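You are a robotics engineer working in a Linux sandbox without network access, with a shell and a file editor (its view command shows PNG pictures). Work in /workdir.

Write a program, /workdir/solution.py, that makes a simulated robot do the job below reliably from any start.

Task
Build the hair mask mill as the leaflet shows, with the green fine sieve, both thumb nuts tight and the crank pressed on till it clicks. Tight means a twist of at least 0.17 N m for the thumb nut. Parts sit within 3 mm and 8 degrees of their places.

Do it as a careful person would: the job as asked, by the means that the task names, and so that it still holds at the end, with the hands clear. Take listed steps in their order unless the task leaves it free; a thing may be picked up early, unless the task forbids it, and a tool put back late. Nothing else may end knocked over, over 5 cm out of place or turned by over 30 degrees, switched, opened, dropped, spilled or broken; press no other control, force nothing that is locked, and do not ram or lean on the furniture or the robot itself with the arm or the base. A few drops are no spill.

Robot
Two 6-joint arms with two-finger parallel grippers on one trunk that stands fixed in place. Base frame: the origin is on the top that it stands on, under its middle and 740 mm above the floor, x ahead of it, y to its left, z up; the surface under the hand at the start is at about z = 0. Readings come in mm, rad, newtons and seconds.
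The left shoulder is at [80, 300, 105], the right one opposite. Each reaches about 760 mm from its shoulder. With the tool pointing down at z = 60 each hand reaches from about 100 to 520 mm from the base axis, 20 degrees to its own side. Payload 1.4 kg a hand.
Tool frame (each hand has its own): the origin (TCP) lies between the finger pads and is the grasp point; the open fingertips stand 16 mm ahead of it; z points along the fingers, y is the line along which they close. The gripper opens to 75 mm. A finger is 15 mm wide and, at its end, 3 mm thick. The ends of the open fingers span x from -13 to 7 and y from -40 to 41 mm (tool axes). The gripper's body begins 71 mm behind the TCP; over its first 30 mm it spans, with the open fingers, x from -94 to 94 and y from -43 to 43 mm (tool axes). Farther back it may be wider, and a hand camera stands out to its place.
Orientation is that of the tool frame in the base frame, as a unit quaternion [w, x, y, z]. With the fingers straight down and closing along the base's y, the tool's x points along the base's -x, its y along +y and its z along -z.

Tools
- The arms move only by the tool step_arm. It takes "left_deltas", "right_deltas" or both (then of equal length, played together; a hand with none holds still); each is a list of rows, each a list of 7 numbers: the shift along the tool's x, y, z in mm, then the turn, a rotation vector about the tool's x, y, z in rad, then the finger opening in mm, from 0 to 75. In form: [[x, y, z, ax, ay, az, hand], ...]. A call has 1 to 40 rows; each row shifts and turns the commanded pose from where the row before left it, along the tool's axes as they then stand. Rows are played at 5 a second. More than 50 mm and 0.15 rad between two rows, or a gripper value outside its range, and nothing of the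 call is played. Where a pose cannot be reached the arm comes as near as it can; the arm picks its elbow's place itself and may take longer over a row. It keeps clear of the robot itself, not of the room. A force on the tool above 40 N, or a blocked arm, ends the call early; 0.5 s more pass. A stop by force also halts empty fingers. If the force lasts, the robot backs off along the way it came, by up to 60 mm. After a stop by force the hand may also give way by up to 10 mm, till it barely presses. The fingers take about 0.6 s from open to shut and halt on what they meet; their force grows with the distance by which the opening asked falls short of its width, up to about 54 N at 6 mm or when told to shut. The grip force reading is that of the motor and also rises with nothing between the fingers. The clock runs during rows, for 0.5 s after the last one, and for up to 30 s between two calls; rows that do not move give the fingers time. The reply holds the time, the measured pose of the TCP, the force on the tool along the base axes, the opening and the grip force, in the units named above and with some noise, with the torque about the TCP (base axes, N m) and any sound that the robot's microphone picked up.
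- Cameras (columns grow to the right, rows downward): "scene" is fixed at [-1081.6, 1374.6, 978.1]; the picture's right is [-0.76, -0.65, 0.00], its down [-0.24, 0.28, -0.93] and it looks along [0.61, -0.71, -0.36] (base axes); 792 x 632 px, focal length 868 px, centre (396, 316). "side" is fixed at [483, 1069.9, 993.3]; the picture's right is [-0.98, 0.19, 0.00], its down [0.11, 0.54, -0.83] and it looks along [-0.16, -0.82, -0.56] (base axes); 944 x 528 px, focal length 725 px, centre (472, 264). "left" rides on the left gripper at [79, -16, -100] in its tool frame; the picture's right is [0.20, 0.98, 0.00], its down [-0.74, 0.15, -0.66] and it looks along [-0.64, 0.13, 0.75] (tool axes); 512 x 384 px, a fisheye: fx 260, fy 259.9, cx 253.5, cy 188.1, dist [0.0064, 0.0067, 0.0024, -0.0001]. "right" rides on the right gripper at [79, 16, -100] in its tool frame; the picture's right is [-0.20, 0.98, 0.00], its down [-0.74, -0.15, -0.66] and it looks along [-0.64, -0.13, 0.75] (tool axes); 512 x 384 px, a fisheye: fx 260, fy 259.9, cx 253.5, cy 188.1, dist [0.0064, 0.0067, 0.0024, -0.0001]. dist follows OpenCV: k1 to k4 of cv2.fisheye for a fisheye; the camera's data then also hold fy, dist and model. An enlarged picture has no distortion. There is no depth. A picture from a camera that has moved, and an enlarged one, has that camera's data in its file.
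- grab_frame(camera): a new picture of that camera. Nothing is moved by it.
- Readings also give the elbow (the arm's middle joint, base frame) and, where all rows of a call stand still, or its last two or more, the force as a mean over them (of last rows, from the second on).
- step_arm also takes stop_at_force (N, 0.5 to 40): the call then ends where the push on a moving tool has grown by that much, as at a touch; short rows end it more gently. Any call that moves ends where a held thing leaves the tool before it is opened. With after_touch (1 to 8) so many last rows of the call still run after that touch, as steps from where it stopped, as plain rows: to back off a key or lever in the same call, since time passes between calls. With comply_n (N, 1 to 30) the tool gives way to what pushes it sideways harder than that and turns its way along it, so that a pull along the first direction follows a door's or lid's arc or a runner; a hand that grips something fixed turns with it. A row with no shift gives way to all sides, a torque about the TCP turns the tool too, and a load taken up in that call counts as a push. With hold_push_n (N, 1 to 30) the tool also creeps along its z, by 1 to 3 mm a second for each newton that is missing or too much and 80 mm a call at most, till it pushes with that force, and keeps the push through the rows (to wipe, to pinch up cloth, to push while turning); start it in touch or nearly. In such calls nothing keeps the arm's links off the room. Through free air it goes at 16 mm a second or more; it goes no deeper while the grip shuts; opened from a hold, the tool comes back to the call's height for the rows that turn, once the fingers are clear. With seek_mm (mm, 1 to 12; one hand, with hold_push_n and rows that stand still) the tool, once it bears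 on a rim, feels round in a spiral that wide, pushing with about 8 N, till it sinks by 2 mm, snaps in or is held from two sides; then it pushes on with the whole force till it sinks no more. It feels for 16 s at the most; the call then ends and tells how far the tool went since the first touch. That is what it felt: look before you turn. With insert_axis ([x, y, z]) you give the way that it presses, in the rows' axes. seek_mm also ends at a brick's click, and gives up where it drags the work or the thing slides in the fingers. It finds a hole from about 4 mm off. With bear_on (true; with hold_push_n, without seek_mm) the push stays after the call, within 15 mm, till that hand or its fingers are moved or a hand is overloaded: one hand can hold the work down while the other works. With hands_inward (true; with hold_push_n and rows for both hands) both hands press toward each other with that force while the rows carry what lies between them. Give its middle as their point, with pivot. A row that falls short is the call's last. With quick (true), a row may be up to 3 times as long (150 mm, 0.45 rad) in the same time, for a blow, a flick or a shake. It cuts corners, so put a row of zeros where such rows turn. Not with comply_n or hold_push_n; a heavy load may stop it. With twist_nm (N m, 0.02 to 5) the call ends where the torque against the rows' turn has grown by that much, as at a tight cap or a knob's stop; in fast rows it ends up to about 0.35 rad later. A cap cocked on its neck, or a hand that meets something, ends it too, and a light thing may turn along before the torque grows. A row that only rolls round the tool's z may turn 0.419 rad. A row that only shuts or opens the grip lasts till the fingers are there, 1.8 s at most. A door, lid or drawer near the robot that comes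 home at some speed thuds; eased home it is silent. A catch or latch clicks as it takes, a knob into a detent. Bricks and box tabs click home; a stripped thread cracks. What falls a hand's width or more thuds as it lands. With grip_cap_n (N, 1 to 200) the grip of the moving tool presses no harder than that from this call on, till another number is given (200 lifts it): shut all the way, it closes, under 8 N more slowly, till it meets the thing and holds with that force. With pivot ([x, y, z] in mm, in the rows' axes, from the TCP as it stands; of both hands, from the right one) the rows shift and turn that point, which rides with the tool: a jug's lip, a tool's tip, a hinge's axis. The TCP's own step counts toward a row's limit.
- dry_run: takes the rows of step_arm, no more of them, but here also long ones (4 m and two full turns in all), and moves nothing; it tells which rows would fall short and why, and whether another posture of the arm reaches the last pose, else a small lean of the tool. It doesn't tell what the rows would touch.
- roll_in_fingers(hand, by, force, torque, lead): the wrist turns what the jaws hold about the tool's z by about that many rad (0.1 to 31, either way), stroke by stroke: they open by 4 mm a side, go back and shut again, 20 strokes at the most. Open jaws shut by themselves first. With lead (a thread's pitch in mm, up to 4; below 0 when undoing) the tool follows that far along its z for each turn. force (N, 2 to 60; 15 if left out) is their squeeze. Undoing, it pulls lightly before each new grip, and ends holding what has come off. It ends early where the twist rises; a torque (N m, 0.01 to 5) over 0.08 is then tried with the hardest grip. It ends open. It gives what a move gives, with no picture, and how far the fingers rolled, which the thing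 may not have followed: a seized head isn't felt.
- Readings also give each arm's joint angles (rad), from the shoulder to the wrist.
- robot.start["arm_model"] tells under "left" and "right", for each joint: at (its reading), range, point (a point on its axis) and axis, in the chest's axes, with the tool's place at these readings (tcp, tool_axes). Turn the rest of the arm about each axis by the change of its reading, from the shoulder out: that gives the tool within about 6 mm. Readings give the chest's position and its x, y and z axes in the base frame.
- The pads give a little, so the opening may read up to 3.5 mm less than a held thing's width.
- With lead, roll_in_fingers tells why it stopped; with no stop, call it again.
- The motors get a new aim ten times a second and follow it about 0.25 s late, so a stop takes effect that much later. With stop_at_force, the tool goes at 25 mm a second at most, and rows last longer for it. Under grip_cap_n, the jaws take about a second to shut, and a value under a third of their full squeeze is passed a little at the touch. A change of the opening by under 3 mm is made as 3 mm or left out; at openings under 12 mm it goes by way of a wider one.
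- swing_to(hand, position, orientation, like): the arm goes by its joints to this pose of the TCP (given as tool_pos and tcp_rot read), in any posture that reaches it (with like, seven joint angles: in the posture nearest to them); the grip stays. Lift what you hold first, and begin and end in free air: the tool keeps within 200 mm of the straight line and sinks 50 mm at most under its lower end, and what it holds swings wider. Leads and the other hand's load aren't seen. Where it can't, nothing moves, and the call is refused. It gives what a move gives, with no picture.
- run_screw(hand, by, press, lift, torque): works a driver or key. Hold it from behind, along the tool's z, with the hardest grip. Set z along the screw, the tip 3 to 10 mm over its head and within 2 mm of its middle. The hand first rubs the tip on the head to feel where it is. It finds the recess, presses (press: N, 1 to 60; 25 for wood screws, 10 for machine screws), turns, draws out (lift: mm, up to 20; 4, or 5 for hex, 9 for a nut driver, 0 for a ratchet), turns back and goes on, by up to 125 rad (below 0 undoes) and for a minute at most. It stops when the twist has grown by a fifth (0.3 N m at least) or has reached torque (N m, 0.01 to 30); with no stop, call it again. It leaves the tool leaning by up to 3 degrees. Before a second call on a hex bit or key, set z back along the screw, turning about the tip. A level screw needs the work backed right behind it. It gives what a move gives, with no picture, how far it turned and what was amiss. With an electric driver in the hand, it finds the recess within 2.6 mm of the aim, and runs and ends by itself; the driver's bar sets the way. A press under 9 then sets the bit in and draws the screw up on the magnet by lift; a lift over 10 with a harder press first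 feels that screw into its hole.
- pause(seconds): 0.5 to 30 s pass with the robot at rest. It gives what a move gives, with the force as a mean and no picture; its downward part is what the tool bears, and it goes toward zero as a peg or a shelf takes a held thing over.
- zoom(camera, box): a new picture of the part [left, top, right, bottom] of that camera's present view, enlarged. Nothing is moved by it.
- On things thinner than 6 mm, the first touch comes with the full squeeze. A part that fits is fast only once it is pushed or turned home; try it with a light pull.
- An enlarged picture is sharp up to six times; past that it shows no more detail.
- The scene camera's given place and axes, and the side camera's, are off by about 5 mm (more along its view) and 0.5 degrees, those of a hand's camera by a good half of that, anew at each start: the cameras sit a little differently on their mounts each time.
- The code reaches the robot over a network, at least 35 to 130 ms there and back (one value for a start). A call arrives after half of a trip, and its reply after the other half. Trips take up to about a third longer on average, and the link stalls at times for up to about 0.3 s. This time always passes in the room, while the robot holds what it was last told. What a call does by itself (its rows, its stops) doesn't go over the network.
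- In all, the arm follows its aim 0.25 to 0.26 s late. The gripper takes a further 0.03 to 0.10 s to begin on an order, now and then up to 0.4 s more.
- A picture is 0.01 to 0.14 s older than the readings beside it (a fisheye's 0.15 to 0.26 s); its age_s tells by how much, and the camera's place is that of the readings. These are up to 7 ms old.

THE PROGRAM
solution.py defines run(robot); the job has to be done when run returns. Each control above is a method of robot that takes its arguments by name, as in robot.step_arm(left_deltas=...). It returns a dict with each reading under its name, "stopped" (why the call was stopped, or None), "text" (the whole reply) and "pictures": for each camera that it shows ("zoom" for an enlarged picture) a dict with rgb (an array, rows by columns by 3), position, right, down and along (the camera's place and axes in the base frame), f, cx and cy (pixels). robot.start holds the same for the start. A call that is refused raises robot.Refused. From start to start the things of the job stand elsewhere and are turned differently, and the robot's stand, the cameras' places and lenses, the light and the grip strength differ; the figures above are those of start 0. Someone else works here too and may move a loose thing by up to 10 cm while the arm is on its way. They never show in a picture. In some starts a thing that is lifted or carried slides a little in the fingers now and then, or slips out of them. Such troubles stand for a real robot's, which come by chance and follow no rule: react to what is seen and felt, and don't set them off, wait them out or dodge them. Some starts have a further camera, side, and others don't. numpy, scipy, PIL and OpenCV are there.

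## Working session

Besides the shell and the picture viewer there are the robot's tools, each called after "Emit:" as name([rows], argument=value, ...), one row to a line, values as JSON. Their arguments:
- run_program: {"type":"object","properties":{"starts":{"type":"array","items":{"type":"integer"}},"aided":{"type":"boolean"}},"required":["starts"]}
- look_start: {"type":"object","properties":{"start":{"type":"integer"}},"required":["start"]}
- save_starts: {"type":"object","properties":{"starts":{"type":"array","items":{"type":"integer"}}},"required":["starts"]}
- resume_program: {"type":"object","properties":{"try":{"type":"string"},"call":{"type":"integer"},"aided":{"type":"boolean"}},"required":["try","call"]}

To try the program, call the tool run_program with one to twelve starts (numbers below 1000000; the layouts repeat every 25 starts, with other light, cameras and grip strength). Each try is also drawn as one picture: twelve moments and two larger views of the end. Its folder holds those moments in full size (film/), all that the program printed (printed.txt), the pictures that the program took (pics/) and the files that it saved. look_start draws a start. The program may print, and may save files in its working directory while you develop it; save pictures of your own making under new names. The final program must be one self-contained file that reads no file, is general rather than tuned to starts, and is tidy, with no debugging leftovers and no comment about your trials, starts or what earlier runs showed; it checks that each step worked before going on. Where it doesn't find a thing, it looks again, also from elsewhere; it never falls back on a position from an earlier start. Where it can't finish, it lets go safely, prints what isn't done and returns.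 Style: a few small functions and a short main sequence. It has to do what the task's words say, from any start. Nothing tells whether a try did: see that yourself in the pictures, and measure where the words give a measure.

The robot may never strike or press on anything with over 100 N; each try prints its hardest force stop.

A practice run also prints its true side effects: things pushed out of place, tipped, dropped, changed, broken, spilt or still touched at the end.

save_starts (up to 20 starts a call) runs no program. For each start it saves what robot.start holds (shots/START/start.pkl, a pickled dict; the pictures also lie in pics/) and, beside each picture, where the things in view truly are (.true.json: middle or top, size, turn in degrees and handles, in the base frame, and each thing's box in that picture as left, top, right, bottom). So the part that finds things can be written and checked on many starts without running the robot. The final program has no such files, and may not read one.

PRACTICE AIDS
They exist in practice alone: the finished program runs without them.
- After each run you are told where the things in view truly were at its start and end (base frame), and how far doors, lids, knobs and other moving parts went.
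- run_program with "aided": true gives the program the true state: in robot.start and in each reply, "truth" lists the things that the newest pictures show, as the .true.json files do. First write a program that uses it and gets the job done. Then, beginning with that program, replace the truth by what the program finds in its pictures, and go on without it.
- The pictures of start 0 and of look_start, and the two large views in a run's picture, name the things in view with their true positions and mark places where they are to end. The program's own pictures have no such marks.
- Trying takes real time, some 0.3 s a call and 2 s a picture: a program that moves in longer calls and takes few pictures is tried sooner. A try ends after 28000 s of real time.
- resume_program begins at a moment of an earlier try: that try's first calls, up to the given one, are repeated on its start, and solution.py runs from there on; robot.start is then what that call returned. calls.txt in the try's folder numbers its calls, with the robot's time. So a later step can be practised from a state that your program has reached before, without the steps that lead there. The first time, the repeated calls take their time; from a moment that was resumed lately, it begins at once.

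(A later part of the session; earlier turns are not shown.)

```bash
cd /workdir && awk '$1>=240&&$1<=315' runs/048_start305/log.txt | grep -v "route\|anchor\|follow\|False \[0.0\]" | cut -c1-200; awk '$1>=284&&$1<=316' runs/048_start316/log.txt | grep -v "route\|anchor\|follow\|False \[0.0\]" | cut -c1-200;  awk '$1>=840&&$1<=868' runs/048_start316/log.txt | grep -v "route\|anchor\|follow\|False \[0.0\]" | cut -c1-200
```

```text
 240   grip 0 -> 23.2 33.3
 243   obs bridge bar True [0.81] 388 move [-0.1  0.3 -0.5] [-0.2  0.1  0. ] 0.1s
 243  FIT_ON bridge bar true [430.0, 10.0, 13.0] y-101.0 t2
 245      !! step_arm ['heard: thud', 'stopped in row 10 (right hand): the held thing left the tool; the commanded pose is now the measured one'] ['heard', 'stopped in row 10 (right hand)']
 246     TROUBLE in send the right arm was stopped: stopped in row 10 (right hand): the held thing left the tool; the commanded pose is now the measured one
 246  >> Trying again: the right arm was stopped: stopped in row 10 (right hand): the held thing left the tool; the commanded pose is now the measured one.
 246  RECOVER bridge bar true [370.0, 44.0, 5.0] y-109.0 t0
 248   grip 0 -> 0.0 0.0
 250   grip 42 -> 42.1 0.0
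 251  SEARCH bridge bar 
 262    obs bridge bar True [0.67, 0.81] 324 move [-2.9 -1.5  5.7] [-12.    3.2  -2.1] 0.7s
 262    obs bridge bar True [0.76] 308 move [-0.2 -2.3 -4.2] [ 4.7 -2.7  0.3] 0.1s
 262   find bridge bar True [372.  39.  -3.] true [370.0, 44.0, 5.0] y-109.0 t0 1.0s
 262  plan bridge bar NONE 0.9s
 262  SEARCH bridge bar 
 283    obs bridge bar True [0.88, 0.89] 293 move [-1.1 -0.3  0.4] [ 0.1 -0.  -1.8] 0.7s
 283    obs bridge bar True [0.79] 311 move [-0.8 -1.3 -0.8] [-0.2  0.   0.1] 0.2s
 283    obs bridge bar True [0.81] 292 move [1.1 0.6 0.8] [0.1 0.  0.3] 0.1s
 283    obs bridge bar True [0.53] 198 move [-0.7 -0.8 -0. ] [ 0.1  0.1 -0. ] 0.1s
 283   find bridge bar True [370.  40.  -0.] true [370.0, 44.0, 5.0] y-109.0 t0 1.6s
 283  plan bridge bar left z[-0.15 -0.43 -0.89] y[-0.94  0.33 -0.  ] at [370.  40.  -0.] c3.4 -> left z[ 0.    0.45 -0.89] y[ 1. -0.  0.] at [140.  70.   0.] c0.6 2.4s
 287  PICK bridge bar true [370.0, 44.0, 5.0] y-109.0 t0
 292    obs bridge bar True [0.89, 0.89] 284 move [ 1.3  0.4 -0.3] [ 0.1 -0.  -1.5] 0.7s
 292    obs bridge bar True [0.87] 285 move [ 0.1  0.2 -0.4] [ 0. -0.  0.] 0.1s
 292   find bridge bar True [371.  40.   0.] true [370.0, 44.0, 5.0] y-109.0 t0 1.1s
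 295   obs bridge bar True [0.86] 538 move [-0.7  1.   0.3] [-0.1  0.   0.1] 0.1s
 298   settle 2.15 -> 0.63 in 2
 300   grip 0 -> 23.6 31.9
 303   obs bridge bar True [0.85] 416 move [0.3 0.1 0.2] [-0.8 -1.1  0.2] 0.1s
 303  SET_DOWN bridge bar true [365.0, 47.0, 14.0] y-109.0 t2
 309   obs bridge bar True [0.83] 410 move [-0. -0.  0.] [-0.3 -0.  -0. ] 0.1s
 312   grip 42 -> 41.5 0.2
 313  plan bridge bar right z[ 0.    0.34 -0.94] y[-1.  0.  0.] at [138.  71.   0.] c0.2 -> right z[ 0.    0.34 -0.94] y[-1.  0. -0.] at [282.  44. 120.] c0.3 0.6s
 284   obs thumb nut True [0.73] 176 move [-1.1 -1.1 -0.7] [-0.1 -0.1  0.5] 0.1s
 285   settle 1.17 -> 1.17 in 0
 287   grip 0 -> 21.7 30.9
 288      !! step_arm ['stopped in row 5 (right hand): the held thing left the tool; the commanded pose is now the measured one'] ['stopped in row 5 (right hand)']
 289     TROUBLE in send the right arm was stopped: stopped in row 5 (right hand): the held thing left the tool; the commanded pose is now the measured one
 289  >> Trying again: the right arm was stopped: stopped in row 5 (right hand): the held thing left the tool; the commanded pose is now the measured one.
 289  RECOVER thumb nut true [449.0, -33.0, 7.0] y165.0 t0
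 291   grip 0 -> 0.0 14.5
 293   grip 40.4 -> 40.0 0.1
 294  SEARCH thumb nut 
 303    obs thumb nut True [0.72, 0.72] 69 move [-0.7 -0.8 -0.3] [-0.   0.   1.2] 0.3s
 303    obs thumb nut True [0.63] 83 move [-2.1 -2.4 -0.6] [-0.2  0.2 -0.2] 0.0s
 303   find thumb nut True [438. -34.  -0.] true [449.0, -33.0, 7.0] y165.0 t0 1.6s
 303  plan thumb nut left z[ 0.19 -0.46 -0.87] y[ 0.93  0.37 -0.  ] at [438. -34.  -0.] c0.7 -> left z[ 0.25 -0.43 -0.87] y[ 0.86  0.5  -0.  ] at [320.   6. 130.] c1.4 1.6s
 305  PICK thumb nut true [449.0, -33.0, 7.0] y165.0 t0
 310    obs thumb nut True [0.68, 0.68] 79 move [-0.1 -0.5  2.9] [-0.1  0.1  0.4] 0.2s
 310    obs thumb nut True [0.55] 79 move [ 0.1  0.4 -1.5] [ 0.1 -0.1 -4.4] 0.1s
 310   find thumb nut True [438. -36.  -0.] true [449.0, -33.0, 7.0] y165.0 t0 1.0s
 313   obs thumb nut True [0.6] 158 move [ 0.5 -0.4 -0.1] [-0.   0.1  0.1] 0.0s
 315   settle 2.56 -> 1.36 in 1
 842   obs crank True [0.59] 236 move [-0.3  1.  -0.3] [ 0.7 -0.4  0. ] 0.1s
 842  SET_DOWN crank true [206.0, 163.0, 30.0] y-70.0 t90
 844      !! step_arm ['stopped in row 5 (left hand): the held thing left the tool; the commanded pose is now the measured one'] ['stopped in row 5 (left hand)']
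 845     TROUBLE in send the left arm was stopped: stopped in row 5 (left hand): the held thing left the tool; the commanded pose is now the measured one
 845  >> Trying again: the left arm was stopped: stopped in row 5 (left hand): the held thing left the tool; the commanded pose is now the measured one.
 845  RECOVER crank true [229.0, 154.0, 19.0] y-77.0 t0
 847   grip 0 -> 0.0 0.1
 849   grip 38 -> 38.0 0.2
 850  SEARCH crank 
 859    obs crank True [0.68, 0.68] 181 move [0.1 0.8 1.3] [-0.1 -0.1  2.7] 0.3s
 859    obs crank True [0.53] 105 move [-0.5 -2.1 -1. ] [ 0.2 -0.1 -0.3] 0.0s
 859   find crank True [213. 171.  -0.] true [229.0, 154.0, 19.0] y-77.0 t0 1.4s
 859  plan crank right z[-0.09  0.33 -0.94] y[-0.97 -0.25 -0.  ] at [213. 171.  -0.] c0.3 -> right z[-0.    0.34 -0.94] y[-1.   -0.01  0.  ] at [321. -52. 139.] c1.4 0.1s
 861  PICK crank true [229.0, 154.0, 19.0] y-77.0 t0
 865    obs crank True [0.66, 0.67] 175 move [-0.5  0.3  0. ] [ 0.  -0.   1.2] 0.3s
 865    obs crank True [0.46] 175 move [ 0.1  0.1 -0.1] [ 0.   0.  -0.2] 0.1s
 865   find crank True [213. 173.   0.] true [229.0, 154.0, 19.0] y-77.0 t0 2.9s
```

```bash
cd /workdir && cp -r src bak/c15 && echo '{"skip":1,"keep":0,"drop":1,"rows":[3,14],"seed":1}' > cfg.json; grep -h -B3 "the held thing left" runs/0*/log.txt | grep "stopped in row\|FIT_ON\|SET_DOWN\|grip 0" | grep -v "TROUBLE\|>>" | cut -c1-130
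```

```text
 212   grip 0 -> 23.5 30.7
 213     !! step_arm ['head pan, tilt: [-0.41, 1.087]', 'stopped in row 5 (right hand): the held thing left the tool; the commande
  91  FIT_ON hopper true [408.0, -320.0, 36.0] y153.0 t1
  93     !! step_arm ['stopped in row 5 (right hand): the held thing left the tool; the commanded pose is now the measured one'] [
 492  grip 0 -> 21.6 44.6
 493    !! step_arm ['stopped in row 15 (left hand): the held thing left the tool; the commanded pose is now the measured one'] ['
  50   grip 0 -> 57.2 19.0
  51     !! step_arm ['stopped in row 5 (right hand): the held thing left the tool; the commanded pose is now the measured one'] [
 222  FIT_ON bridge bar true [433.0, -42.0, 17.0] y98.0 t1
 224      !! step_arm ['heard: thud', 'stopped in row 7 (left hand): the held thing left the tool; the commanded pose is now the m
 243  FIT_ON bridge bar true [430.0, 10.0, 13.0] y-101.0 t2
 245      !! step_arm ['heard: thud', 'stopped in row 10 (right hand): the held thing left the tool; the commanded pose is now the
 287   grip 0 -> 21.7 30.9
 288      !! step_arm ['stopped in row 5 (right hand): the held thing left the tool; the commanded pose is now the measured one'] 
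 842  SET_DOWN crank true [206.0, 163.0, 30.0] y-70.0 t90
 844      !! step_arm ['stopped in row 5 (left hand): the held thing left the tool; the commanded pose is now the measured one'] [
```

Emit:
run_program(starts=[401,402,404,406,408,410,413,414,415,417,420,423], aided=true)

```text
start 401: the program ran to its end; ended at 1586 s after 771 calls; force stops 0; side effects: none; picture: runs/049_start401/film.png
truly, at the start (base frame, mm): catch cup middle [136.0, -164.0, 29.0], turned -172.0 degrees; mill hopper middle [411.0, -319.0, 23.0], turned 153.0 degrees; fine sieve middle [380.0, -202.0, 13.0], turned 85.0 degrees; mill paddle middle [147.0, -426.0, 36.0], turned 162.0 degrees; bridge bar middle [205.0, 150.0, 5.0], turned -160.0 degrees; spacer ring middle [227.0, -294.0, 5.0], turned -87.0 degrees; thumb nut middle [344.0, 241.0, 7.0], turned 167.0 degrees; thumb nut middle [219.0, 41.0, 7.0], turned 9.0 degrees; crank middle [414.0, 173.0, 10.0], turned -119.0 degrees; thumb screw middle [396.0, 298.0, 16.0], turned -90.0 degrees; yellow comb row middle [411.0, 361.0, 21.0], turned -90.0 degrees; red comb row middle [411.0, 397.0, 21.0], turned -90.0 degrees; blue comb row middle [411.0, 433.0, 21.0], turned -90.0 degrees; brush back middle [291.0, 412.0, 16.0], turned -90.0 degrees; green comb row middle [411.0, 469.0, 21.0], turned -90.0 degrees; coarse sieve middle [266.0, -152.0, 13.0], turned -90.0 degrees
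truly, at the end (base frame, mm): catch cup middle [330.0, -2.0, 43.0], turned -47.0 degrees; mill hopper middle [332.0, -2.0, 97.0], turned -90.0 degrees; fine sieve middle [394.0, -91.0, 13.0], turned 135.0 degrees; bridge bar middle [205.0, 150.0, 5.0], turned -160.0 degrees; spacer ring middle [227.0, -294.0, 5.0], turned -87.0 degrees; thumb nut middle [344.0, 241.0, 7.0], turned 167.0 degrees; thumb nut middle [219.0, 41.0, 7.0], turned 9.0 degrees; crank middle [414.0, 173.0, 10.0], turned -119.0 degrees; brush back middle [291.0, 412.0, 16.0], turned -90.0 degrees; thumb screw middle [396.0, 298.0, 16.0], turned -90.0 degrees; yellow comb row middle [411.0, 361.0, 21.0], turned -90.0 degrees; coarse sieve middle [266.0, -152.0, 13.0], turned -90.0 degrees; red comb row middle [411.0, 397.0, 21.0], turned -90.0 degrees; blue comb row middle [411.0, 433.0, 21.0], turned -90.0 degrees; green comb row middle [411.0, 469.0, 21.0], turned -90.0 degrees
  65  >> Trying again: the left arm was stopped: DROPPED.
 134  >> Trying again: the right arm was stopped: DROPPED.
 213  >> Trying again: the right arm was stopped: DROPPED.
 234  >> Trying again: the fine sieve is not where it was.
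 258  >> Trying again: the fine sieve is not where it was.
 303  >> Trying again: the fine sieve is not where it was.
 441  >> Trying again: the fine sieve is not where it was.
 512  >> Trying again: the fine sieve is not where it was.
 769 >> Stopped: the fine sieve could not be fitted.
 771 >> Not done: fine sieve, paddle, bridge bar, thumb nut, thumb nut, spacer ring, crank.
 771 calls 771 pics 191 t 1586 wall 1841 cpu 226

start 402: the program ran to its end; ended at 3014 s after 1616 calls; force stops 0; side effects: none; picture: runs/049_start402/film.png
truly, at the start (base frame, mm): catch cup middle [449.0, -147.0, 29.0], turned -85.0 degrees; mill hopper middle [406.0, -269.0, 23.0], turned -22.0 degrees; fine sieve middle [357.0, -136.0, 13.0], turned -85.0 degrees; mill paddle middle [234.0, -408.0, 36.0], turned -171.0 degrees; bridge bar middle [424.0, 11.0, 5.0], turned -81.0 degrees; spacer ring middle [193.0, -229.0, 5.0], turned -34.0 degrees; thumb nut middle [174.0, 75.0, 7.0], turned -69.0 degrees; thumb nut middle [434.0, 183.0, 7.0], turned -122.0 degrees; crank middle [192.0, 5.0, 10.0], turned -124.0 degrees; thumb screw middle [396.0, 298.0, 16.0], turned -90.0 degrees; yellow comb row middle [411.0, 361.0, 21.0], turned -90.0 degrees; red comb row middle [411.0, 397.0, 21.0], turned -90.0 degrees; blue comb row middle [411.0, 433.0, 21.0], turned -90.0 degrees; brush back middle [291.0, 412.0, 16.0], turned -90.0 degrees; green comb row middle [411.0, 469.0, 21.0], turned -90.0 degrees; coarse sieve middle [266.0, -152.0, 13.0], turned -90.0 degrees
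truly, at the end (base frame, mm): catch cup middle [331.0, -2.0, 43.0], turned -148.0 degrees; mill hopper middle [479.0, -141.0, 23.0], turned 79.0 degrees; fine sieve middle [357.0, -136.0, 13.0], turned -85.0 degrees; mill paddle middle [234.0, -408.0, 36.0], turned -171.0 degrees; bridge bar middle [424.0, 11.0, 5.0], turned -81.0 degrees; spacer ring middle [193.0, -229.0, 5.0], turned -34.0 degrees; thumb nut middle [174.0, 75.0, 7.0], turned -69.0 degrees; thumb nut middle [434.0, 183.0, 7.0], turned -122.0 degrees; crank middle [192.0, 5.0, 10.0], turned -124.0 degrees; brush back middle [291.0, 412.0, 16.0], turned -90.0 degrees; thumb screw middle [396.0, 298.0, 16.0], turned -90.0 degrees; yellow comb row middle [411.0, 361.0, 21.0], turned -90.0 degrees; red comb row middle [411.0, 397.0, 21.0], turned -90.0 degrees; coarse sieve middle [266.0, -152.0, 13.0], turned -90.0 degrees; blue comb row middle [411.0, 433.0, 21.0], turned -90.0 degrees; green comb row middle [411.0, 469.0, 21.0], turned -90.0 degrees
  64  >> Trying again: the right arm was stopped: DROPPED.
 199  >> Trying again: the right arm was stopped: DROPPED.
 298  >> Trying again: the hopper is not where it was.
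 389  >> Trying again: the hopper is not where it was.
 480  >> Trying again: the hopper is not where it was.
 570  >> Trying again: the hopper is not where it was.
 661  >> Trying again: the hopper is not where it was.
 751  >> Trying again: the hopper is not where it was.
 835  >> Trying again: the hopper was not found.
 916  >> Trying again: the hopper was not found.
1003  >> Trying again: the hopper is not where it was.
1088  >> Trying again: the hopper was not found.
1175  >> Trying again: the hopper is not where it was.
1260  >> Trying again: the hopper was not found.
1341  >> Trying again: the hopper was not found.
1428  >> Trying again: the hopper is not where it was.
1519  >> Trying again: the hopper is not where it was.
1610  >> Trying again: the hopper is not where it was.
1614 >> Stopped: the hopper could not be fitted.
1616 >> Not done: hopper, fine sieve, paddle, bridge bar, thumb nut, thumb nut, spacer ring, crank.
1616 calls 1616 pics 420 t 3014 wall 3003 cpu 364

start 404: the program ran to its end; ended at 1942 s after 1122 calls; force stops 0; side effects: none; picture: runs/049_start404/film.png
truly, at the start (base frame, mm): catch cup middle [137.0, -25.0, 29.0], turned 90.0 degrees; mill hopper middle [200.0, -249.0, 23.0], turned 175.0 degrees; fine sieve middle [481.0, -329.0, 13.0], turned -45.0 degrees; mill paddle middle [307.0, -424.0, 36.0], turned -5.0 degrees; bridge bar middle [375.0, -185.0, 5.0], turned 92.0 degrees; spacer ring middle [310.0, -225.0, 5.0], turned -51.0 degrees; thumb nut middle [354.0, 158.0, 7.0], turned -100.0 degrees; thumb nut middle [225.0, 125.0, 7.0], turned -52.0 degrees; crank middle [468.0, -36.0, 10.0], turned 173.0 degrees; thumb screw middle [396.0, 298.0, 16.0], turned -90.0 degrees; yellow comb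 row middle [411.0, 361.0, 21.0], turned -90.0 degrees; red comb row middle [411.0, 397.0, 21.0], turned -90.0 degrees; blue comb row middle [411.0, 433.0, 21.0], turned -90.0 degrees; brush back middle [291.0, 412.0, 16.0], turned -90.0 degrees; green comb row middle [411.0, 469.0, 21.0], turned -90.0 degrees; coarse sieve middle [266.0, -152.0, 13.0], turned -90.0 degrees
truly, at the end (base frame, mm): catch cup middle [331.0, -1.0, 43.0], turned -115.0 degrees; mill hopper middle [332.0, -2.0, 97.0], turned -90.0 degrees; fine sieve middle [331.0, -2.0, 90.0], turned -48.0 degrees; mill paddle middle [333.0, 1.0, 116.0], turned 149.0 degrees; bridge bar middle [331.0, -2.0, 125.0], turned 90.0 degrees; spacer ring middle [310.0, -224.0, 5.0], turned -51.0 degrees; thumb nut middle [331.0, 58.0, 143.0], turned -115.0 degrees; thumb nut middle [331.0, -62.0, 143.0], turned -149.0 degrees; crank middle [468.0, -36.0, 10.0], turned 173.0 degrees; brush back middle [291.0, 412.0, 16.0], turned -90.0 degrees; thumb screw middle [396.0, 298.0, 16.0], turned -90.0 degrees; yellow comb row middle [411.0, 361.0, 21.0], turned -90.0 degrees; red comb row middle [411.0, 397.0, 21.0], turned -90.0 degrees; blue comb row middle [411.0, 433.0, 21.0], turned -90.0 degrees; green comb row middle [411.0, 469.0, 21.0], turned -90.0 degrees
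  51  >> Trying again: the cup is not where it was.
  79  >> Trying again: the left arm was stopped: DROPPED.
 202  >> Trying again: the right arm was stopped: DROPPED.
 288  >> Trying again: the right arm was stopped: DROPPED.
 360  >> Trying again: the right arm was stopped: DROPPED.
 453  >> Trying again: the right arm was stopped: DROPPED.
 545  >> Trying again: the right arm was stopped: DROPPED.
 566  >> Trying again: the thumb nut is not where it was.
 680  >> Trying again: the left arm was stopped: DROPPED.
 756  >> Trying again: the thumb nut is not where it was.
 766  >> Trying again: the thumb nut is not where it was.
 835  >> Trying again: the thumb nut is not where it was.
1107  >> Trying again: the thumb nut is no longer between the fingers.
1116  >> Trying again: the thumb nut is not where it was.
1119 >> Stopped: the thumb nut could not be fitted.
1122 >> Not done: thumb nut, spacer ring, crank.
1122 calls 1122 pics 311 t 1942 wall 2416 cpu 324

start 406: the program ran to its end; ended at 1582 s after 781 calls; force stops 0; side effects: none; picture: runs/049_start406/film.png
truly, at the start (base frame, mm): catch cup middle [381.0, -147.0, 29.0], turned 62.0 degrees; mill hopper middle [292.0, -316.0, 23.0], turned 92.0 degrees; fine sieve middle [186.0, -104.0, 13.0], turned 4.0 degrees; mill paddle middle [160.0, -349.0, 36.0], turned -105.0 degrees; bridge bar middle [449.0, 91.0, 5.0], turned -54.0 degrees; spacer ring middle [422.0, -34.0, 5.0], turned -8.0 degrees; thumb nut middle [256.0, 112.0, 7.0], turned -151.0 degrees; thumb nut middle [320.0, 201.0, 7.0], turned -166.0 degrees; crank middle [139.0, 47.0, 10.0], turned -74.0 degrees; thumb screw middle [396.0, 298.0, 16.0], turned -90.0 degrees; yellow comb row middle [411.0, 361.0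, 21.0], turned -90.0 degrees; red comb row middle [411.0, 397.0, 21.0], turned -90.0 degrees; blue comb row middle [411.0, 433.0, 21.0], turned -90.0 degrees; brush back middle [291.0, 412.0, 16.0], turned -90.0 degrees; green comb row middle [411.0, 469.0, 21.0], turned -90.0 degrees; coarse sieve middle [266.0, -152.0, 13.0], turned -90.0 degrees
truly, at the end (base frame, mm): catch cup middle [330.0, -3.0, 43.0], turned -84.0 degrees; mill hopper middle [332.0, -1.0, 97.0], turned -90.0 degrees; fine sieve middle [331.0, -1.0, 67.0], turned -85.0 degrees; mill paddle middle [160.0, -349.0, 36.0], turned -105.0 degrees; bridge bar middle [449.0, 91.0, 5.0], turned -54.0 degrees; spacer ring middle [422.0, -34.0, 5.0], turned -8.0 degrees; thumb nut middle [256.0, 112.0, 7.0], turned -151.0 degrees; thumb nut middle [320.0, 201.0, 7.0], turned -166.0 degrees; crank middle [139.0, 47.0, 10.0], turned -74.0 degrees; brush back middle [291.0, 412.0, 16.0], turned -90.0 degrees; coarse sieve middle [266.0, -152.0, 13.0], turned -90.0 degrees; thumb screw middle [396.0, 298.0, 16.0], turned -90.0 degrees; yellow comb row middle [411.0, 361.0, 21.0], turned -90.0 degrees; red comb row middle [411.0, 397.0, 21.0], turned -90.0 degrees; blue comb row middle [411.0, 433.0, 21.0], turned -90.0 degrees; green comb row middle [411.0, 469.0, 21.0], turned -90.0 degrees
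  64  >> Trying again: the right arm was stopped: DROPPED.
 161  >> Trying again: the right arm was stopped: DROPPED.
 187  >> Trying again: the hopper is not where it was.
 280  >> Trying again: the right arm was stopped: DROPPED.
 299  >> Trying again: the fine sieve is not where it was.
 362  >> Trying again: the fine sieve is not where it was.
 429  >> Trying again: the fine sieve is not where it was.
 500  >> Trying again: the fine sieve is not where it was.
 513  >> Trying again: the fine sieve is not where it was.
 639  >> Trying again: the fine sieve is not where it was.
 763  >> Trying again: the fine sieve is not where it was.
 776  >> Trying again: the fine sieve is not where it was.
 779 >> Stopped: the fine sieve could not be fitted.
 781 >> Not done: fine sieve, paddle, bridge bar, thumb nut, thumb nut, spacer ring, crank.
 781 calls 781 pics 199 t 1582 wall 1908 cpu 230

start 408: the program ran to its end; ended at 1352 s after 616 calls; force stops 0; side effects: none; picture: runs/049_start408/film.png
truly, at the start (base frame, mm): catch cup middle [483.0, -397.0, 29.0], turned 73.0 degrees; mill hopper middle [406.0, -207.0, 23.0], turned -71.0 degrees; fine sieve middle [326.0, -430.0, 13.0], turned -76.0 degrees; mill paddle middle [179.0, -416.0, 36.0], turned 25.0 degrees; bridge bar middle [191.0, 23.0, 5.0], turned -104.0 degrees; thumb nut middle [480.0, 90.0, 7.0], turned -139.0 degrees; thumb nut middle [462.0, -69.0, 7.0], turned 150.0 degrees; crank middle [471.0, 171.0, 10.0], turned 137.0 degrees; thumb screw middle [396.0, 298.0, 16.0], turned -90.0 degrees; yellow comb row middle [411.0, 361.0, 21.0], turned -90.0 degrees; red comb row middle [411.0, 397.0, 21.0], turned -90.0 degrees; blue comb row middle [411.0, 433.0, 21.0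], turned -90.0 degrees; brush back middle [291.0, 412.0, 16.0], turned -90.0 degrees; green comb row middle [411.0, 469.0, 21.0], turned -90.0 degrees; coarse sieve middle [266.0, -152.0, 13.0], turned -90.0 degrees; leaflet middle [633.0, 468.0, 133.0], turned -90.0 degrees
truly, at the end (base frame, mm): catch cup middle [462.0, -230.0, 27.0], turned -9.0 degrees; mill hopper middle [397.0, -202.0, 23.0], turned -110.0 degrees; fine sieve middle [326.0, -430.0, 13.0], turned -76.0 degrees; mill paddle middle [179.0, -416.0, 36.0], turned 25.0 degrees; bridge bar middle [191.0, 23.0, 5.0], turned -104.0 degrees; spacer ring middle [182.0, -272.0, 5.0], turned -152.0 degrees; thumb nut middle [480.0, 90.0, 7.0], turned -139.0 degrees; thumb nut middle [462.0, -69.0, 7.0], turned 150.0 degrees; crank middle [471.0, 171.0, 10.0], turned 137.0 degrees; brush back middle [291.0, 412.0, 16.0], turned -90.0 degrees; thumb screw middle [396.0, 298.0, 16.0], turned -90.0 degrees; coarse sieve middle [266.0, -152.0, 13.0], turned -90.0 degrees; yellow comb row middle [411.0, 361.0, 21.0], turned -90.0 degrees; red comb row middle [411.0, 397.0, 21.0], turned -90.0 degrees; blue comb row middle [411.0, 433.0, 21.0], turned -90.0 degrees; green comb row middle [411.0, 469.0, 21.0], turned -90.0 degrees
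  74  >> Trying again: the right arm was stopped: DROPPED.
 614 >> Stopped: the cup could not be fitted.
 616 >> Not done: cup, hopper, fine sieve, paddle, bridge bar, thumb nut, thumb nut, spacer ring, crank.
 616 calls 616 pics 147 t 1352 wall 1515 cpu 159

start 410: the program ran to its end; ended at 869 s after 424 calls; force stops 0; side effects: none; picture: runs/049_start410/film.png
truly, at the start (base frame, mm): catch cup middle [478.0, -407.0, 29.0], turned -52.0 degrees; mill hopper middle [350.0, -268.0, 23.0], turned -19.0 degrees; fine sieve middle [204.0, 63.0, 13.0], turned 107.0 degrees; mill paddle middle [491.0, -222.0, 36.0], turned 84.0 degrees; bridge bar middle [460.0, -84.0, 5.0], turned -61.0 degrees; spacer ring middle [172.0, -241.0, 5.0], turned 121.0 degrees; thumb nut middle [404.0, 153.0, 7.0], turned 63.0 degrees; thumb nut middle [226.0, 189.0, 7.0], turned 146.0 degrees; crank middle [477.0, 86.0, 10.0], turned 108.0 degrees; thumb screw middle [396.0, 298.0, 16.0], turned -90.0 degrees; yellow comb row middle [411.0, 361.0, 21.0], turned -90.0 degrees; red comb row middle [411.0, 397.0, 21.0], turned -90.0 degrees; blue comb row middle [411.0, 433.0, 21.0], turned -90.0 degrees; brush back middle [291.0, 412.0, 16.0], turned -90.0 degrees; green comb row middle [411.0, 469.0, 21.0], turned -90.0 degrees; coarse sieve middle [266.0, -152.0, 13.0], turned -90.0 degrees
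truly, at the end (base frame, mm): catch cup middle [330.0, -2.0, 43.0], turned 48.0 degrees; mill hopper middle [370.0, -172.0, 35.0], turned -27.0 degrees; fine sieve middle [204.0, 63.0, 13.0], turned 107.0 degrees; mill paddle middle [430.0, -156.0, 36.0], turned 83.0 degrees; bridge bar middle [460.0, -84.0, 5.0], turned -61.0 degrees; spacer ring middle [172.0, -241.0, 5.0], turned 121.0 degrees; thumb nut middle [404.0, 153.0, 7.0], turned 63.0 degrees; thumb nut middle [226.0, 189.0, 7.0], turned 146.0 degrees; crank middle [477.0, 86.0, 10.0], turned 108.0 degrees; brush back middle [291.0, 412.0, 16.0], turned -90.0 degrees; thumb screw middle [396.0, 298.0, 16.0], turned -90.0 degrees; coarse sieve middle [266.0, -152.0, 13.0], turned -90.0 degrees; yellow comb row middle [411.0, 361.0, 21.0], turned -90.0 degrees; red comb row middle [411.0, 397.0, 21.0], turned -90.0 degrees; blue comb row middle [411.0, 433.0, 21.0], turned -90.0 degrees; green comb row middle [411.0, 469.0, 21.0], turned -90.0 degrees
  71  >> Trying again: the right arm was stopped: DROPPED.
 137  >> Trying again: the right arm was stopped: DROPPED.
 236  >> Trying again: the hopper was not found.
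 329  >> Trying again: the hopper was not found.
 422 >> Stopped: the hopper was not found.
 424 >> Not done: hopper, fine sieve, paddle, bridge bar, thumb nut, thumb nut, spacer ring, crank.
 424 calls 424 pics 107 t 869 wall 1086 cpu 114

start 413: the program ran to its end; ended at 1762 s after 903 calls; force stops 1, the hardest at 40 N; side effects: mill sieve on the floor; picture: runs/049_start413/film.png
truly, at the start (base frame, mm): catch cup middle [428.0, -329.0, 29.0], turned -8.0 degrees; mill hopper middle [304.0, -209.0, 23.0], turned -6.0 degrees; fine sieve middle [328.0, -80.0, 13.0], turned -168.0 degrees; mill paddle middle [160.0, -258.0, 36.0], turned -106.0 degrees; bridge bar middle [417.0, 80.0, 5.0], turned 100.0 degrees; spacer ring middle [75.0, -44.0, 5.0], turned -44.0 degrees; thumb nut middle [49.0, 106.0, 7.0], turned 140.0 degrees; thumb nut middle [446.0, 274.0, 7.0], turned 147.0 degrees; crank middle [184.0, 46.0, 10.0], turned -100.0 degrees; thumb screw middle [346.0, 348.0, 16.0], turned -90.0 degrees; yellow comb row middle [361.0, 411.0, 21.0], turned -90.0 degrees; red comb row middle [361.0, 447.0, 21.0], turned -90.0 degrees; blue comb row middle [361.0, 483.0, 21.0], turned -90.0 degrees; green comb row middle [361.0, 519.0, 21.0], turned -90.0 degrees; brush back middle [241.0, 462.0, 16.0], turned -90.0 degrees; leaflet middle [583.0, -72.0, 133.0], turned -90.0 degrees
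truly, at the end (base frame, mm): catch cup middle [281.0, 47.0, 43.0], turned -70.0 degrees; mill hopper middle [281.0, 49.0, 97.0], turned -90.0 degrees; fine sieve middle [-302.0, -396.0, -727.0], turned 81.0 degrees; mill paddle middle [160.0, -258.0, 36.0], turned -106.0 degrees; bridge bar middle [417.0, 80.0, 5.0], turned 100.0 degrees; spacer ring middle [75.0, -44.0, 5.0], turned -44.0 degrees; thumb nut middle [49.0, 106.0, 7.0], turned 140.0 degrees; thumb nut middle [446.0, 274.0, 7.0], turned 147.0 degrees; crank middle [184.0, 47.0, 10.0], turned -101.0 degrees; thumb screw middle [346.0, 348.0, 16.0], turned -90.0 degrees; yellow comb row middle [361.0, 411.0, 21.0], turned -90.0 degrees; brush back middle [241.0, 462.0, 16.0], turned -90.0 degrees; red comb row middle [361.0, 447.0, 21.0], turned -90.0 degrees; blue comb row middle [361.0, 483.0, 21.0], turned -90.0 degrees; coarse sieve middle [216.0, -102.0, 13.0], turned -90.0 degrees; green comb row middle [361.0, 519.0, 21.0], turned -90.0 degrees
  64  >> Trying again: the right arm was stopped: DROPPED.
 136  >> Trying again: the cup is not where it was.
 194  >> Trying again: the right arm was stopped: DROPPED.
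 309  >> Trying again: the fine sieve is not where it was.
 335  >> Trying again: the right arm was stopped: DROPPED.
 357  >> Trying again: the right arm was stopped: stopped in row 14 (right hand): the force on the tool passed its limit at 40 N (the readings are from after the stop); the commanded pose is now the measured one.
 366  >> Trying again: the fine sieve is not where it was.
 401  >> Trying again: the fine sieve is not where it was.
 450  >> Trying again: the fine sieve is not where it was.
 522  >> Trying again: the fine sieve is not where it was.
 599  >> Trying again: the fine sieve is not where it was.
 672  >> Trying again: the fine sieve is not where it was.
 749  >> Trying again: the fine sieve is not where it was.
 824  >> Trying again: the fine sieve is not where it was.
 896  >> Trying again: the fine sieve is not where it was.
 899 >> Stopped: the fine sieve could not be fitted.
 903 >> Not done: fine sieve, paddle, bridge bar, thumb nut, thumb nut, spacer ring, crank.
 903 calls 903 pics 215 t 1762 wall 2098 cpu 260

start 414: the program ran to its end; ended at 880 s after 434 calls; force stops 0; side effects: none; picture: runs/049_start414/film.png
truly, at the start (base frame, mm): catch cup middle [216.0, -153.0, 29.0], turned 93.0 degrees; mill hopper middle [367.0, -453.0, 23.0], turned 11.0 degrees; fine sieve middle [456.0, -284.0, 13.0], turned 86.0 degrees; mill paddle middle [65.0, -418.0, 36.0], turned 119.0 degrees; bridge bar middle [145.0, 9.0, 5.0], turned -23.0 degrees; spacer ring middle [388.0, -551.0, 5.0], turned -28.0 degrees; thumb nut middle [529.0, -5.0, 7.0], turned 134.0 degrees; thumb nut middle [448.0, 30.0, 7.0], turned -102.0 degrees; crank middle [459.0, -69.0, 10.0], turned 109.0 degrees; green comb row middle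 [411.0, 269.0, 21.0], turned -90.0 degrees; blue comb row middle [411.0, 233.0, 21.0], turned -90.0 degrees; red comb row middle [411.0, 197.0, 21.0], turned -90.0 degrees; mill stand middle [331.0, -202.0, 70.0], turned -90.0 degrees; brush frame middle [423.0, 403.0, 4.0], turned 2.0 degrees; brush back middle [291.0, 212.0, 16.0], turned -90.0 degrees; yellow comb row middle [411.0, 161.0, 21.0], turned -90.0 degrees
truly, at the end (base frame, mm): catch cup middle [330.0, -202.0, 43.0], turned 116.0 degrees; mill hopper middle [439.0, -423.0, 35.0], turned 6.0 degrees; fine sieve middle [456.0, -284.0, 13.0], turned 86.0 degrees; mill paddle middle [65.0, -418.0, 36.0], turned 119.0 degrees; bridge bar middle [145.0, 9.0, 5.0], turned -23.0 degrees; spacer ring middle [388.0, -551.0, 5.0], turned -28.0 degrees; thumb nut middle [529.0, -5.0, 7.0], turned 134.0 degrees; thumb nut middle [448.0, 30.0, 7.0], turned -102.0 degrees; crank middle [459.0, -69.0, 10.0], turned 109.0 degrees; brush back middle [291.0, 212.0, 16.0], turned -90.0 degrees; coarse sieve middle [266.0, -352.0, 13.0], turned -90.0 degrees; mill stand middle [331.0, -202.0, 70.0], turned -90.0 degrees; brush cushion middle [283.0, 403.0, 6.0], turned -5.0 degrees; green comb row middle [411.0, 269.0, 21.0], turned -90.0 degrees; blue comb row middle [411.0, 233.0, 21.0], turned -90.0 degrees; red comb row middle [411.0, 197.0, 21.0], turned -90.0 degrees
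  51  >> Trying again: the cup is not where it was.
  75  >> Trying again: the right arm was stopped: DROPPED.
 150  >> Trying again: the right arm was stopped: DROPPED.
 248  >> Trying again: the hopper was not found.
 340  >> Trying again: the hopper was not found.
 432 >> Stopped: the hopper was not found.
 434 >> Not done: hopper, fine sieve, paddle, bridge bar, thumb nut, thumb nut, spacer ring, crank.
 434 calls 434 pics 111 t 880 wall 1075 cpu 101

start 415: the program ran to its end; ended at 1940 s after 990 calls; force stops 0; side effects: none; picture: runs/049_start415/film.png
truly, at the start (base frame, mm): catch cup middle [435.0, 270.0, 29.0], turned -167.0 degrees; mill hopper middle [264.0, -242.0, 23.0], turned 1.0 degrees; fine sieve middle [129.0, -112.0, 13.0], turned 79.0 degrees; mill paddle middle [456.0, -244.0, 36.0], turned 146.0 degrees; bridge bar middle [200.0, 196.0, 5.0], turned 3.0 degrees; spacer ring middle [485.0, -107.0, 5.0], turned -95.0 degrees; thumb nut middle [230.0, -36.0, 7.0], turned 79.0 degrees; thumb nut middle [426.0, 137.0, 7.0], turned 154.0 degrees; crank middle [427.0, -10.0, 10.0], turned -51.0 degrees; thumb screw middle [396.0, 348.0, 16.0], turned -90.0 degrees; yellow comb row middle [411.0, 411.0, 21.0], turned -90.0 degrees; red comb row middle [411.0, 447.0, 21.0], turned -90.0 degrees; blue comb row middle [411.0, 483.0, 21.0], turned -90.0 degrees; brush back middle [291.0, 462.0, 16.0], turned -90.0 degrees; green comb row middle [411.0, 519.0, 21.0], turned -90.0 degrees; coarse sieve middle [266.0, -102.0, 13.0], turned -90.0 degrees
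truly, at the end (base frame, mm): catch cup middle [331.0, 48.0, 43.0], turned 11.0 degrees; mill hopper middle [331.0, 49.0, 97.0], turned 90.0 degrees; fine sieve middle [330.0, 49.0, 90.0], turned -57.0 degrees; mill paddle middle [475.0, -188.0, 10.0], turned 98.0 degrees; bridge bar middle [200.0, 196.0, 5.0], turned 3.0 degrees; spacer ring middle [485.0, -107.0, 5.0], turned -95.0 degrees; thumb nut middle [230.0, -36.0, 7.0], turned 79.0 degrees; thumb nut middle [426.0, 137.0, 7.0], turned 154.0 degrees; crank middle [427.0, -10.0, 10.0], turned -51.0 degrees; thumb screw middle [396.0, 348.0, 16.0], turned -90.0 degrees; brush back middle [291.0, 462.0, 16.0], turned -90.0 degrees; yellow comb row middle [411.0, 411.0, 21.0], turned -90.0 degrees; red comb row middle [411.0, 447.0, 21.0], turned -90.0 degrees; coarse sieve middle [266.0, -102.0, 13.0], turned -90.0 degrees; blue comb row middle [411.0, 483.0, 21.0], turned -90.0 degrees; mill stand middle [331.0, 48.0, 70.0], turned -90.0 degrees
  65  >> Trying again: the left arm was stopped: DROPPED.
 109  >> Trying again: the cup is not where it was.
 227  >> Trying again: the right arm was stopped: DROPPED.
 312  >> Trying again: the left arm was stopped: DROPPED.
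 333  >> Trying again: the fine sieve is not where it was.
 447  >> Trying again: the right arm was stopped: DROPPED.
 988 >> Stopped: the paddle could not be fitted.
 990 >> Not done: paddle, bridge bar, thumb nut, thumb nut, spacer ring, crank.
 990 calls 990 pics 261 t 1940 wall 2366 cpu 288

start 417: the program ran to its end; ended at 903 s after 454 calls; force stops 0; side effects: none; picture: runs/049_start417/film.png
truly, at the start (base frame, mm): catch cup middle [180.0, -46.0, 29.0], turned 88.0 degrees; mill hopper middle [335.0, -387.0, 23.0], turned 154.0 degrees; fine sieve middle [428.0, -255.0, 13.0], turned 154.0 degrees; mill paddle middle [175.0, -422.0, 36.0], turned -89.0 degrees; bridge bar middle [405.0, 110.0, 5.0], turned -135.0 degrees; spacer ring middle [455.0, -529.0, 5.0], turned -68.0 degrees; thumb nut middle [189.0, 31.0, 7.0], turned 108.0 degrees; thumb nut middle [501.0, -170.0, 7.0], turned 2.0 degrees; crank middle [199.0, 105.0, 10.0], turned -135.0 degrees; red comb row middle [411.0, 297.0, 21.0], turned -90.0 degrees; yellow comb row middle [411.0, 261.0, 21.0], turned -90.0 degrees; blue comb row middle [411.0, 333.0, 21.0], turned -90.0 degrees; green comb row middle [411.0, 369.0, 21.0], turned -90.0 degrees; thumb screw middle [396.0, 198.0, 16.0], turned -90.0 degrees; brush back middle [291.0, 312.0, 16.0], turned -90.0 degrees; coarse sieve middle [266.0, -252.0, 13.0], turned -90.0 degrees
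truly, at the end (base frame, mm): catch cup middle [330.0, -103.0, 43.0], turned 160.0 degrees; mill hopper middle [448.0, -360.0, 35.0], turned -150.0 degrees; fine sieve middle [428.0, -256.0, 13.0], turned 154.0 degrees; mill paddle middle [175.0, -422.0, 36.0], turned -89.0 degrees; bridge bar middle [405.0, 110.0, 5.0], turned -135.0 degrees; spacer ring middle [455.0, -529.0, 5.0], turned -68.0 degrees; thumb nut middle [188.0, 31.0, 7.0], turned 109.0 degrees; thumb nut middle [501.0, -170.0, 7.0], turned 2.0 degrees; crank middle [199.0, 105.0, 10.0], turned -135.0 degrees; coarse sieve middle [266.0, -252.0, 13.0], turned -90.0 degrees; brush back middle [291.0, 312.0, 16.0], turned -90.0 degrees; mill stand middle [331.0, -102.0, 70.0], turned -90.0 degrees; thumb screw middle [396.0, 198.0, 16.0], turned -90.0 degrees; red comb row middle [411.0, 297.0, 21.0], turned -90.0 degrees; blue comb row middle [411.0, 333.0, 21.0], turned -90.0 degrees; yellow comb row middle [411.0, 261.0, 21.0], turned -90.0 degrees
  65  >> Trying again: the right arm was stopped: DROPPED.
 149  >> Trying again: the hopper is not where it was.
 182  >> Trying again: the right arm was stopped: DROPPED.
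 270  >> Trying again: the hopper was not found.
 361  >> Trying again: the hopper was not found.
 452 >> Stopped: the hopper was not found.
 454 >> Not done: hopper, fine sieve, paddle, bridge bar, thumb nut, thumb nut, spacer ring, crank.
 454 calls 454 pics 121 t 903 wall 1120 cpu 108

start 420: the program ran to its end; ended at 2030 s after 1070 calls; force stops 0; side effects: none; picture: runs/049_start420/film.png
truly, at the start (base frame, mm): catch cup middle [366.0, -259.0, 29.0], turned -154.0 degrees; mill hopper middle [382.0, -490.0, 23.0], turned 142.0 degrees; fine sieve middle [178.0, -70.0, 13.0], turned 114.0 degrees; mill paddle middle [96.0, -443.0, 36.0], turned -26.0 degrees; bridge bar middle [462.0, 13.0, 5.0], turned 5.0 degrees; spacer ring middle [177.0, -327.0, 5.0], turned 89.0 degrees; thumb nut middle [142.0, 2.0, 7.0], turned -81.0 degrees; thumb nut middle [130.0, -153.0, 7.0], turned 90.0 degrees; crank middle [317.0, 111.0, 10.0], turned 33.0 degrees; red comb row middle [411.0, 297.0, 21.0], turned -90.0 degrees; yellow comb row middle [411.0, 261.0, 21.0], turned -90.0 degrees; blue comb row middle [411.0, 333.0, 21.0], turned -90.0 degrees; green comb row middle [411.0, 369.0, 21.0], turned -90.0 degrees; thumb screw middle [396.0, 198.0, 16.0], turned -90.0 degrees; brush back middle [291.0, 312.0, 16.0], turned -90.0 degrees; coarse sieve middle [266.0, -252.0, 13.0], turned -90.0 degrees
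truly, at the end (base frame, mm): catch cup middle [330.0, -103.0, 43.0], turned -93.0 degrees; mill hopper middle [424.0, -474.0, 23.0], turned -168.0 degrees; fine sieve middle [178.0, -70.0, 13.0], turned 114.0 degrees; mill paddle middle [96.0, -443.0, 36.0], turned -26.0 degrees; bridge bar middle [462.0, 13.0, 5.0], turned 5.0 degrees; spacer ring middle [177.0, -327.0, 5.0], turned 89.0 degrees; thumb nut middle [142.0, 2.0, 7.0], turned -81.0 degrees; thumb nut middle [130.0, -153.0, 7.0], turned 90.0 degrees; crank middle [317.0, 111.0, 10.0], turned 33.0 degrees; brush back middle [291.0, 312.0, 16.0], turned -90.0 degrees; coarse sieve middle [266.0, -252.0, 13.0], turned -90.0 degrees; red comb row middle [411.0, 297.0, 21.0], turned -90.0 degrees; thumb screw middle [396.0, 198.0, 16.0], turned -90.0 degrees; blue comb row middle [411.0, 333.0, 21.0], turned -90.0 degrees; yellow comb row middle [411.0, 261.0, 21.0], turned -90.0 degrees; green comb row middle [411.0, 369.0, 21.0], turned -90.0 degrees
  65  >> Trying again: the right arm was stopped: DROPPED.
 188  >> Trying again: the right arm was stopped: DROPPED.
 291  >> Trying again: the hopper is not where it was.
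 379  >> Trying again: the hopper was not found.
 462  >> Trying again: the hopper was not found.
 551  >> Trying again: the hopper is not where it was.
 639  >> Trying again: the hopper was not found.
 723  >> Trying again: the hopper was not found.
 812  >> Trying again: the hopper is not where it was.
 901  >> Trying again: the hopper was not found.
 984  >> Trying again: the hopper was not found.
1068 >> Stopped: the hopper was not found.
1070 >> Not done: hopper, fine sieve, paddle, bridge bar, thumb nut, thumb nut, spacer ring, crank.
1070 calls 1070 pics 278 t 2030 wall 2318 cpu 236

start 423: the program ran to its end; ended at 838 s after 459 calls; force stops 0; side effects: none; picture: runs/049_start423/film.png
truly, at the start (base frame, mm): catch cup middle [384.0, -105.0, 29.0], turned -46.0 degrees; mill hopper middle [381.0, -298.0, 23.0], turned 177.0 degrees; fine sieve middle [171.0, -37.0, 13.0], turned 169.0 degrees; mill paddle middle [279.0, -187.0, 36.0], turned -94.0 degrees; bridge bar middle [467.0, 48.0, 5.0], turned -60.0 degrees; spacer ring middle [144.0, -122.0, 5.0], turned -86.0 degrees; thumb nut middle [239.0, 66.0, 7.0], turned 114.0 degrees; thumb nut middle [168.0, 174.0, 7.0], turned -7.0 degrees; crank middle [474.0, 212.0, 10.0], turned 89.0 degrees; thumb screw middle [396.0, 348.0, 16.0], turned -90.0 degrees; yellow comb row middle [411.0, 411.0, 21.0], turned -90.0 degrees; red comb row middle [411.0, 447.0, 21.0], turned -90.0 degrees; blue comb row middle [411.0, 483.0, 21.0], turned -90.0 degrees; brush back middle [291.0, 462.0, 16.0], turned -90.0 degrees; green comb row middle [411.0, 519.0, 21.0], turned -90.0 degrees; coarse sieve middle [266.0, -102.0, 13.0], turned -90.0 degrees
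truly, at the end (base frame, mm): catch cup middle [330.0, 47.0, 43.0], turned -94.0 degrees; mill hopper middle [488.0, 2.0, 29.0], turned -82.0 degrees; fine sieve middle [171.0, -37.0, 13.0], turned 169.0 degrees; mill paddle middle [279.0, -187.0, 36.0], turned -94.0 degrees; bridge bar middle [467.0, 48.0, 5.0], turned -59.0 degrees; spacer ring middle [144.0, -122.0, 5.0], turned -86.0 degrees; thumb nut middle [239.0, 66.0, 7.0], turned 114.0 degrees; thumb nut middle [168.0, 174.0, 7.0], turned -7.0 degrees; crank middle [474.0, 212.0, 10.0], turned 89.0 degrees; thumb screw middle [396.0, 348.0, 16.0], turned -90.0 degrees; brush back middle [291.0, 462.0, 16.0], turned -90.0 degrees; yellow comb row middle [411.0, 411.0, 21.0], turned -90.0 degrees; red comb row middle [411.0, 447.0, 21.0], turned -90.0 degrees; coarse sieve middle [266.0, -102.0, 13.0], turned -90.0 degrees; blue comb row middle [411.0, 483.0, 21.0], turned -90.0 degrees; mill stand middle [331.0, 48.0, 70.0], turned -90.0 degrees
  66  >> Trying again: the right arm was stopped: DROPPED.
 192  >> Trying again: the right arm was stopped: DROPPED.
 289  >> Trying again: the hopper was not found.
 373  >> Trying again: the hopper was not found.
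 457 >> Stopped: the hopper was not found.
 459 >> Not done: hopper, fine sieve, paddle, bridge bar, thumb nut, thumb nut, spacer ring, crank.
 459 calls 459 pics 123 t 838 wall 1086 cpu 110
```

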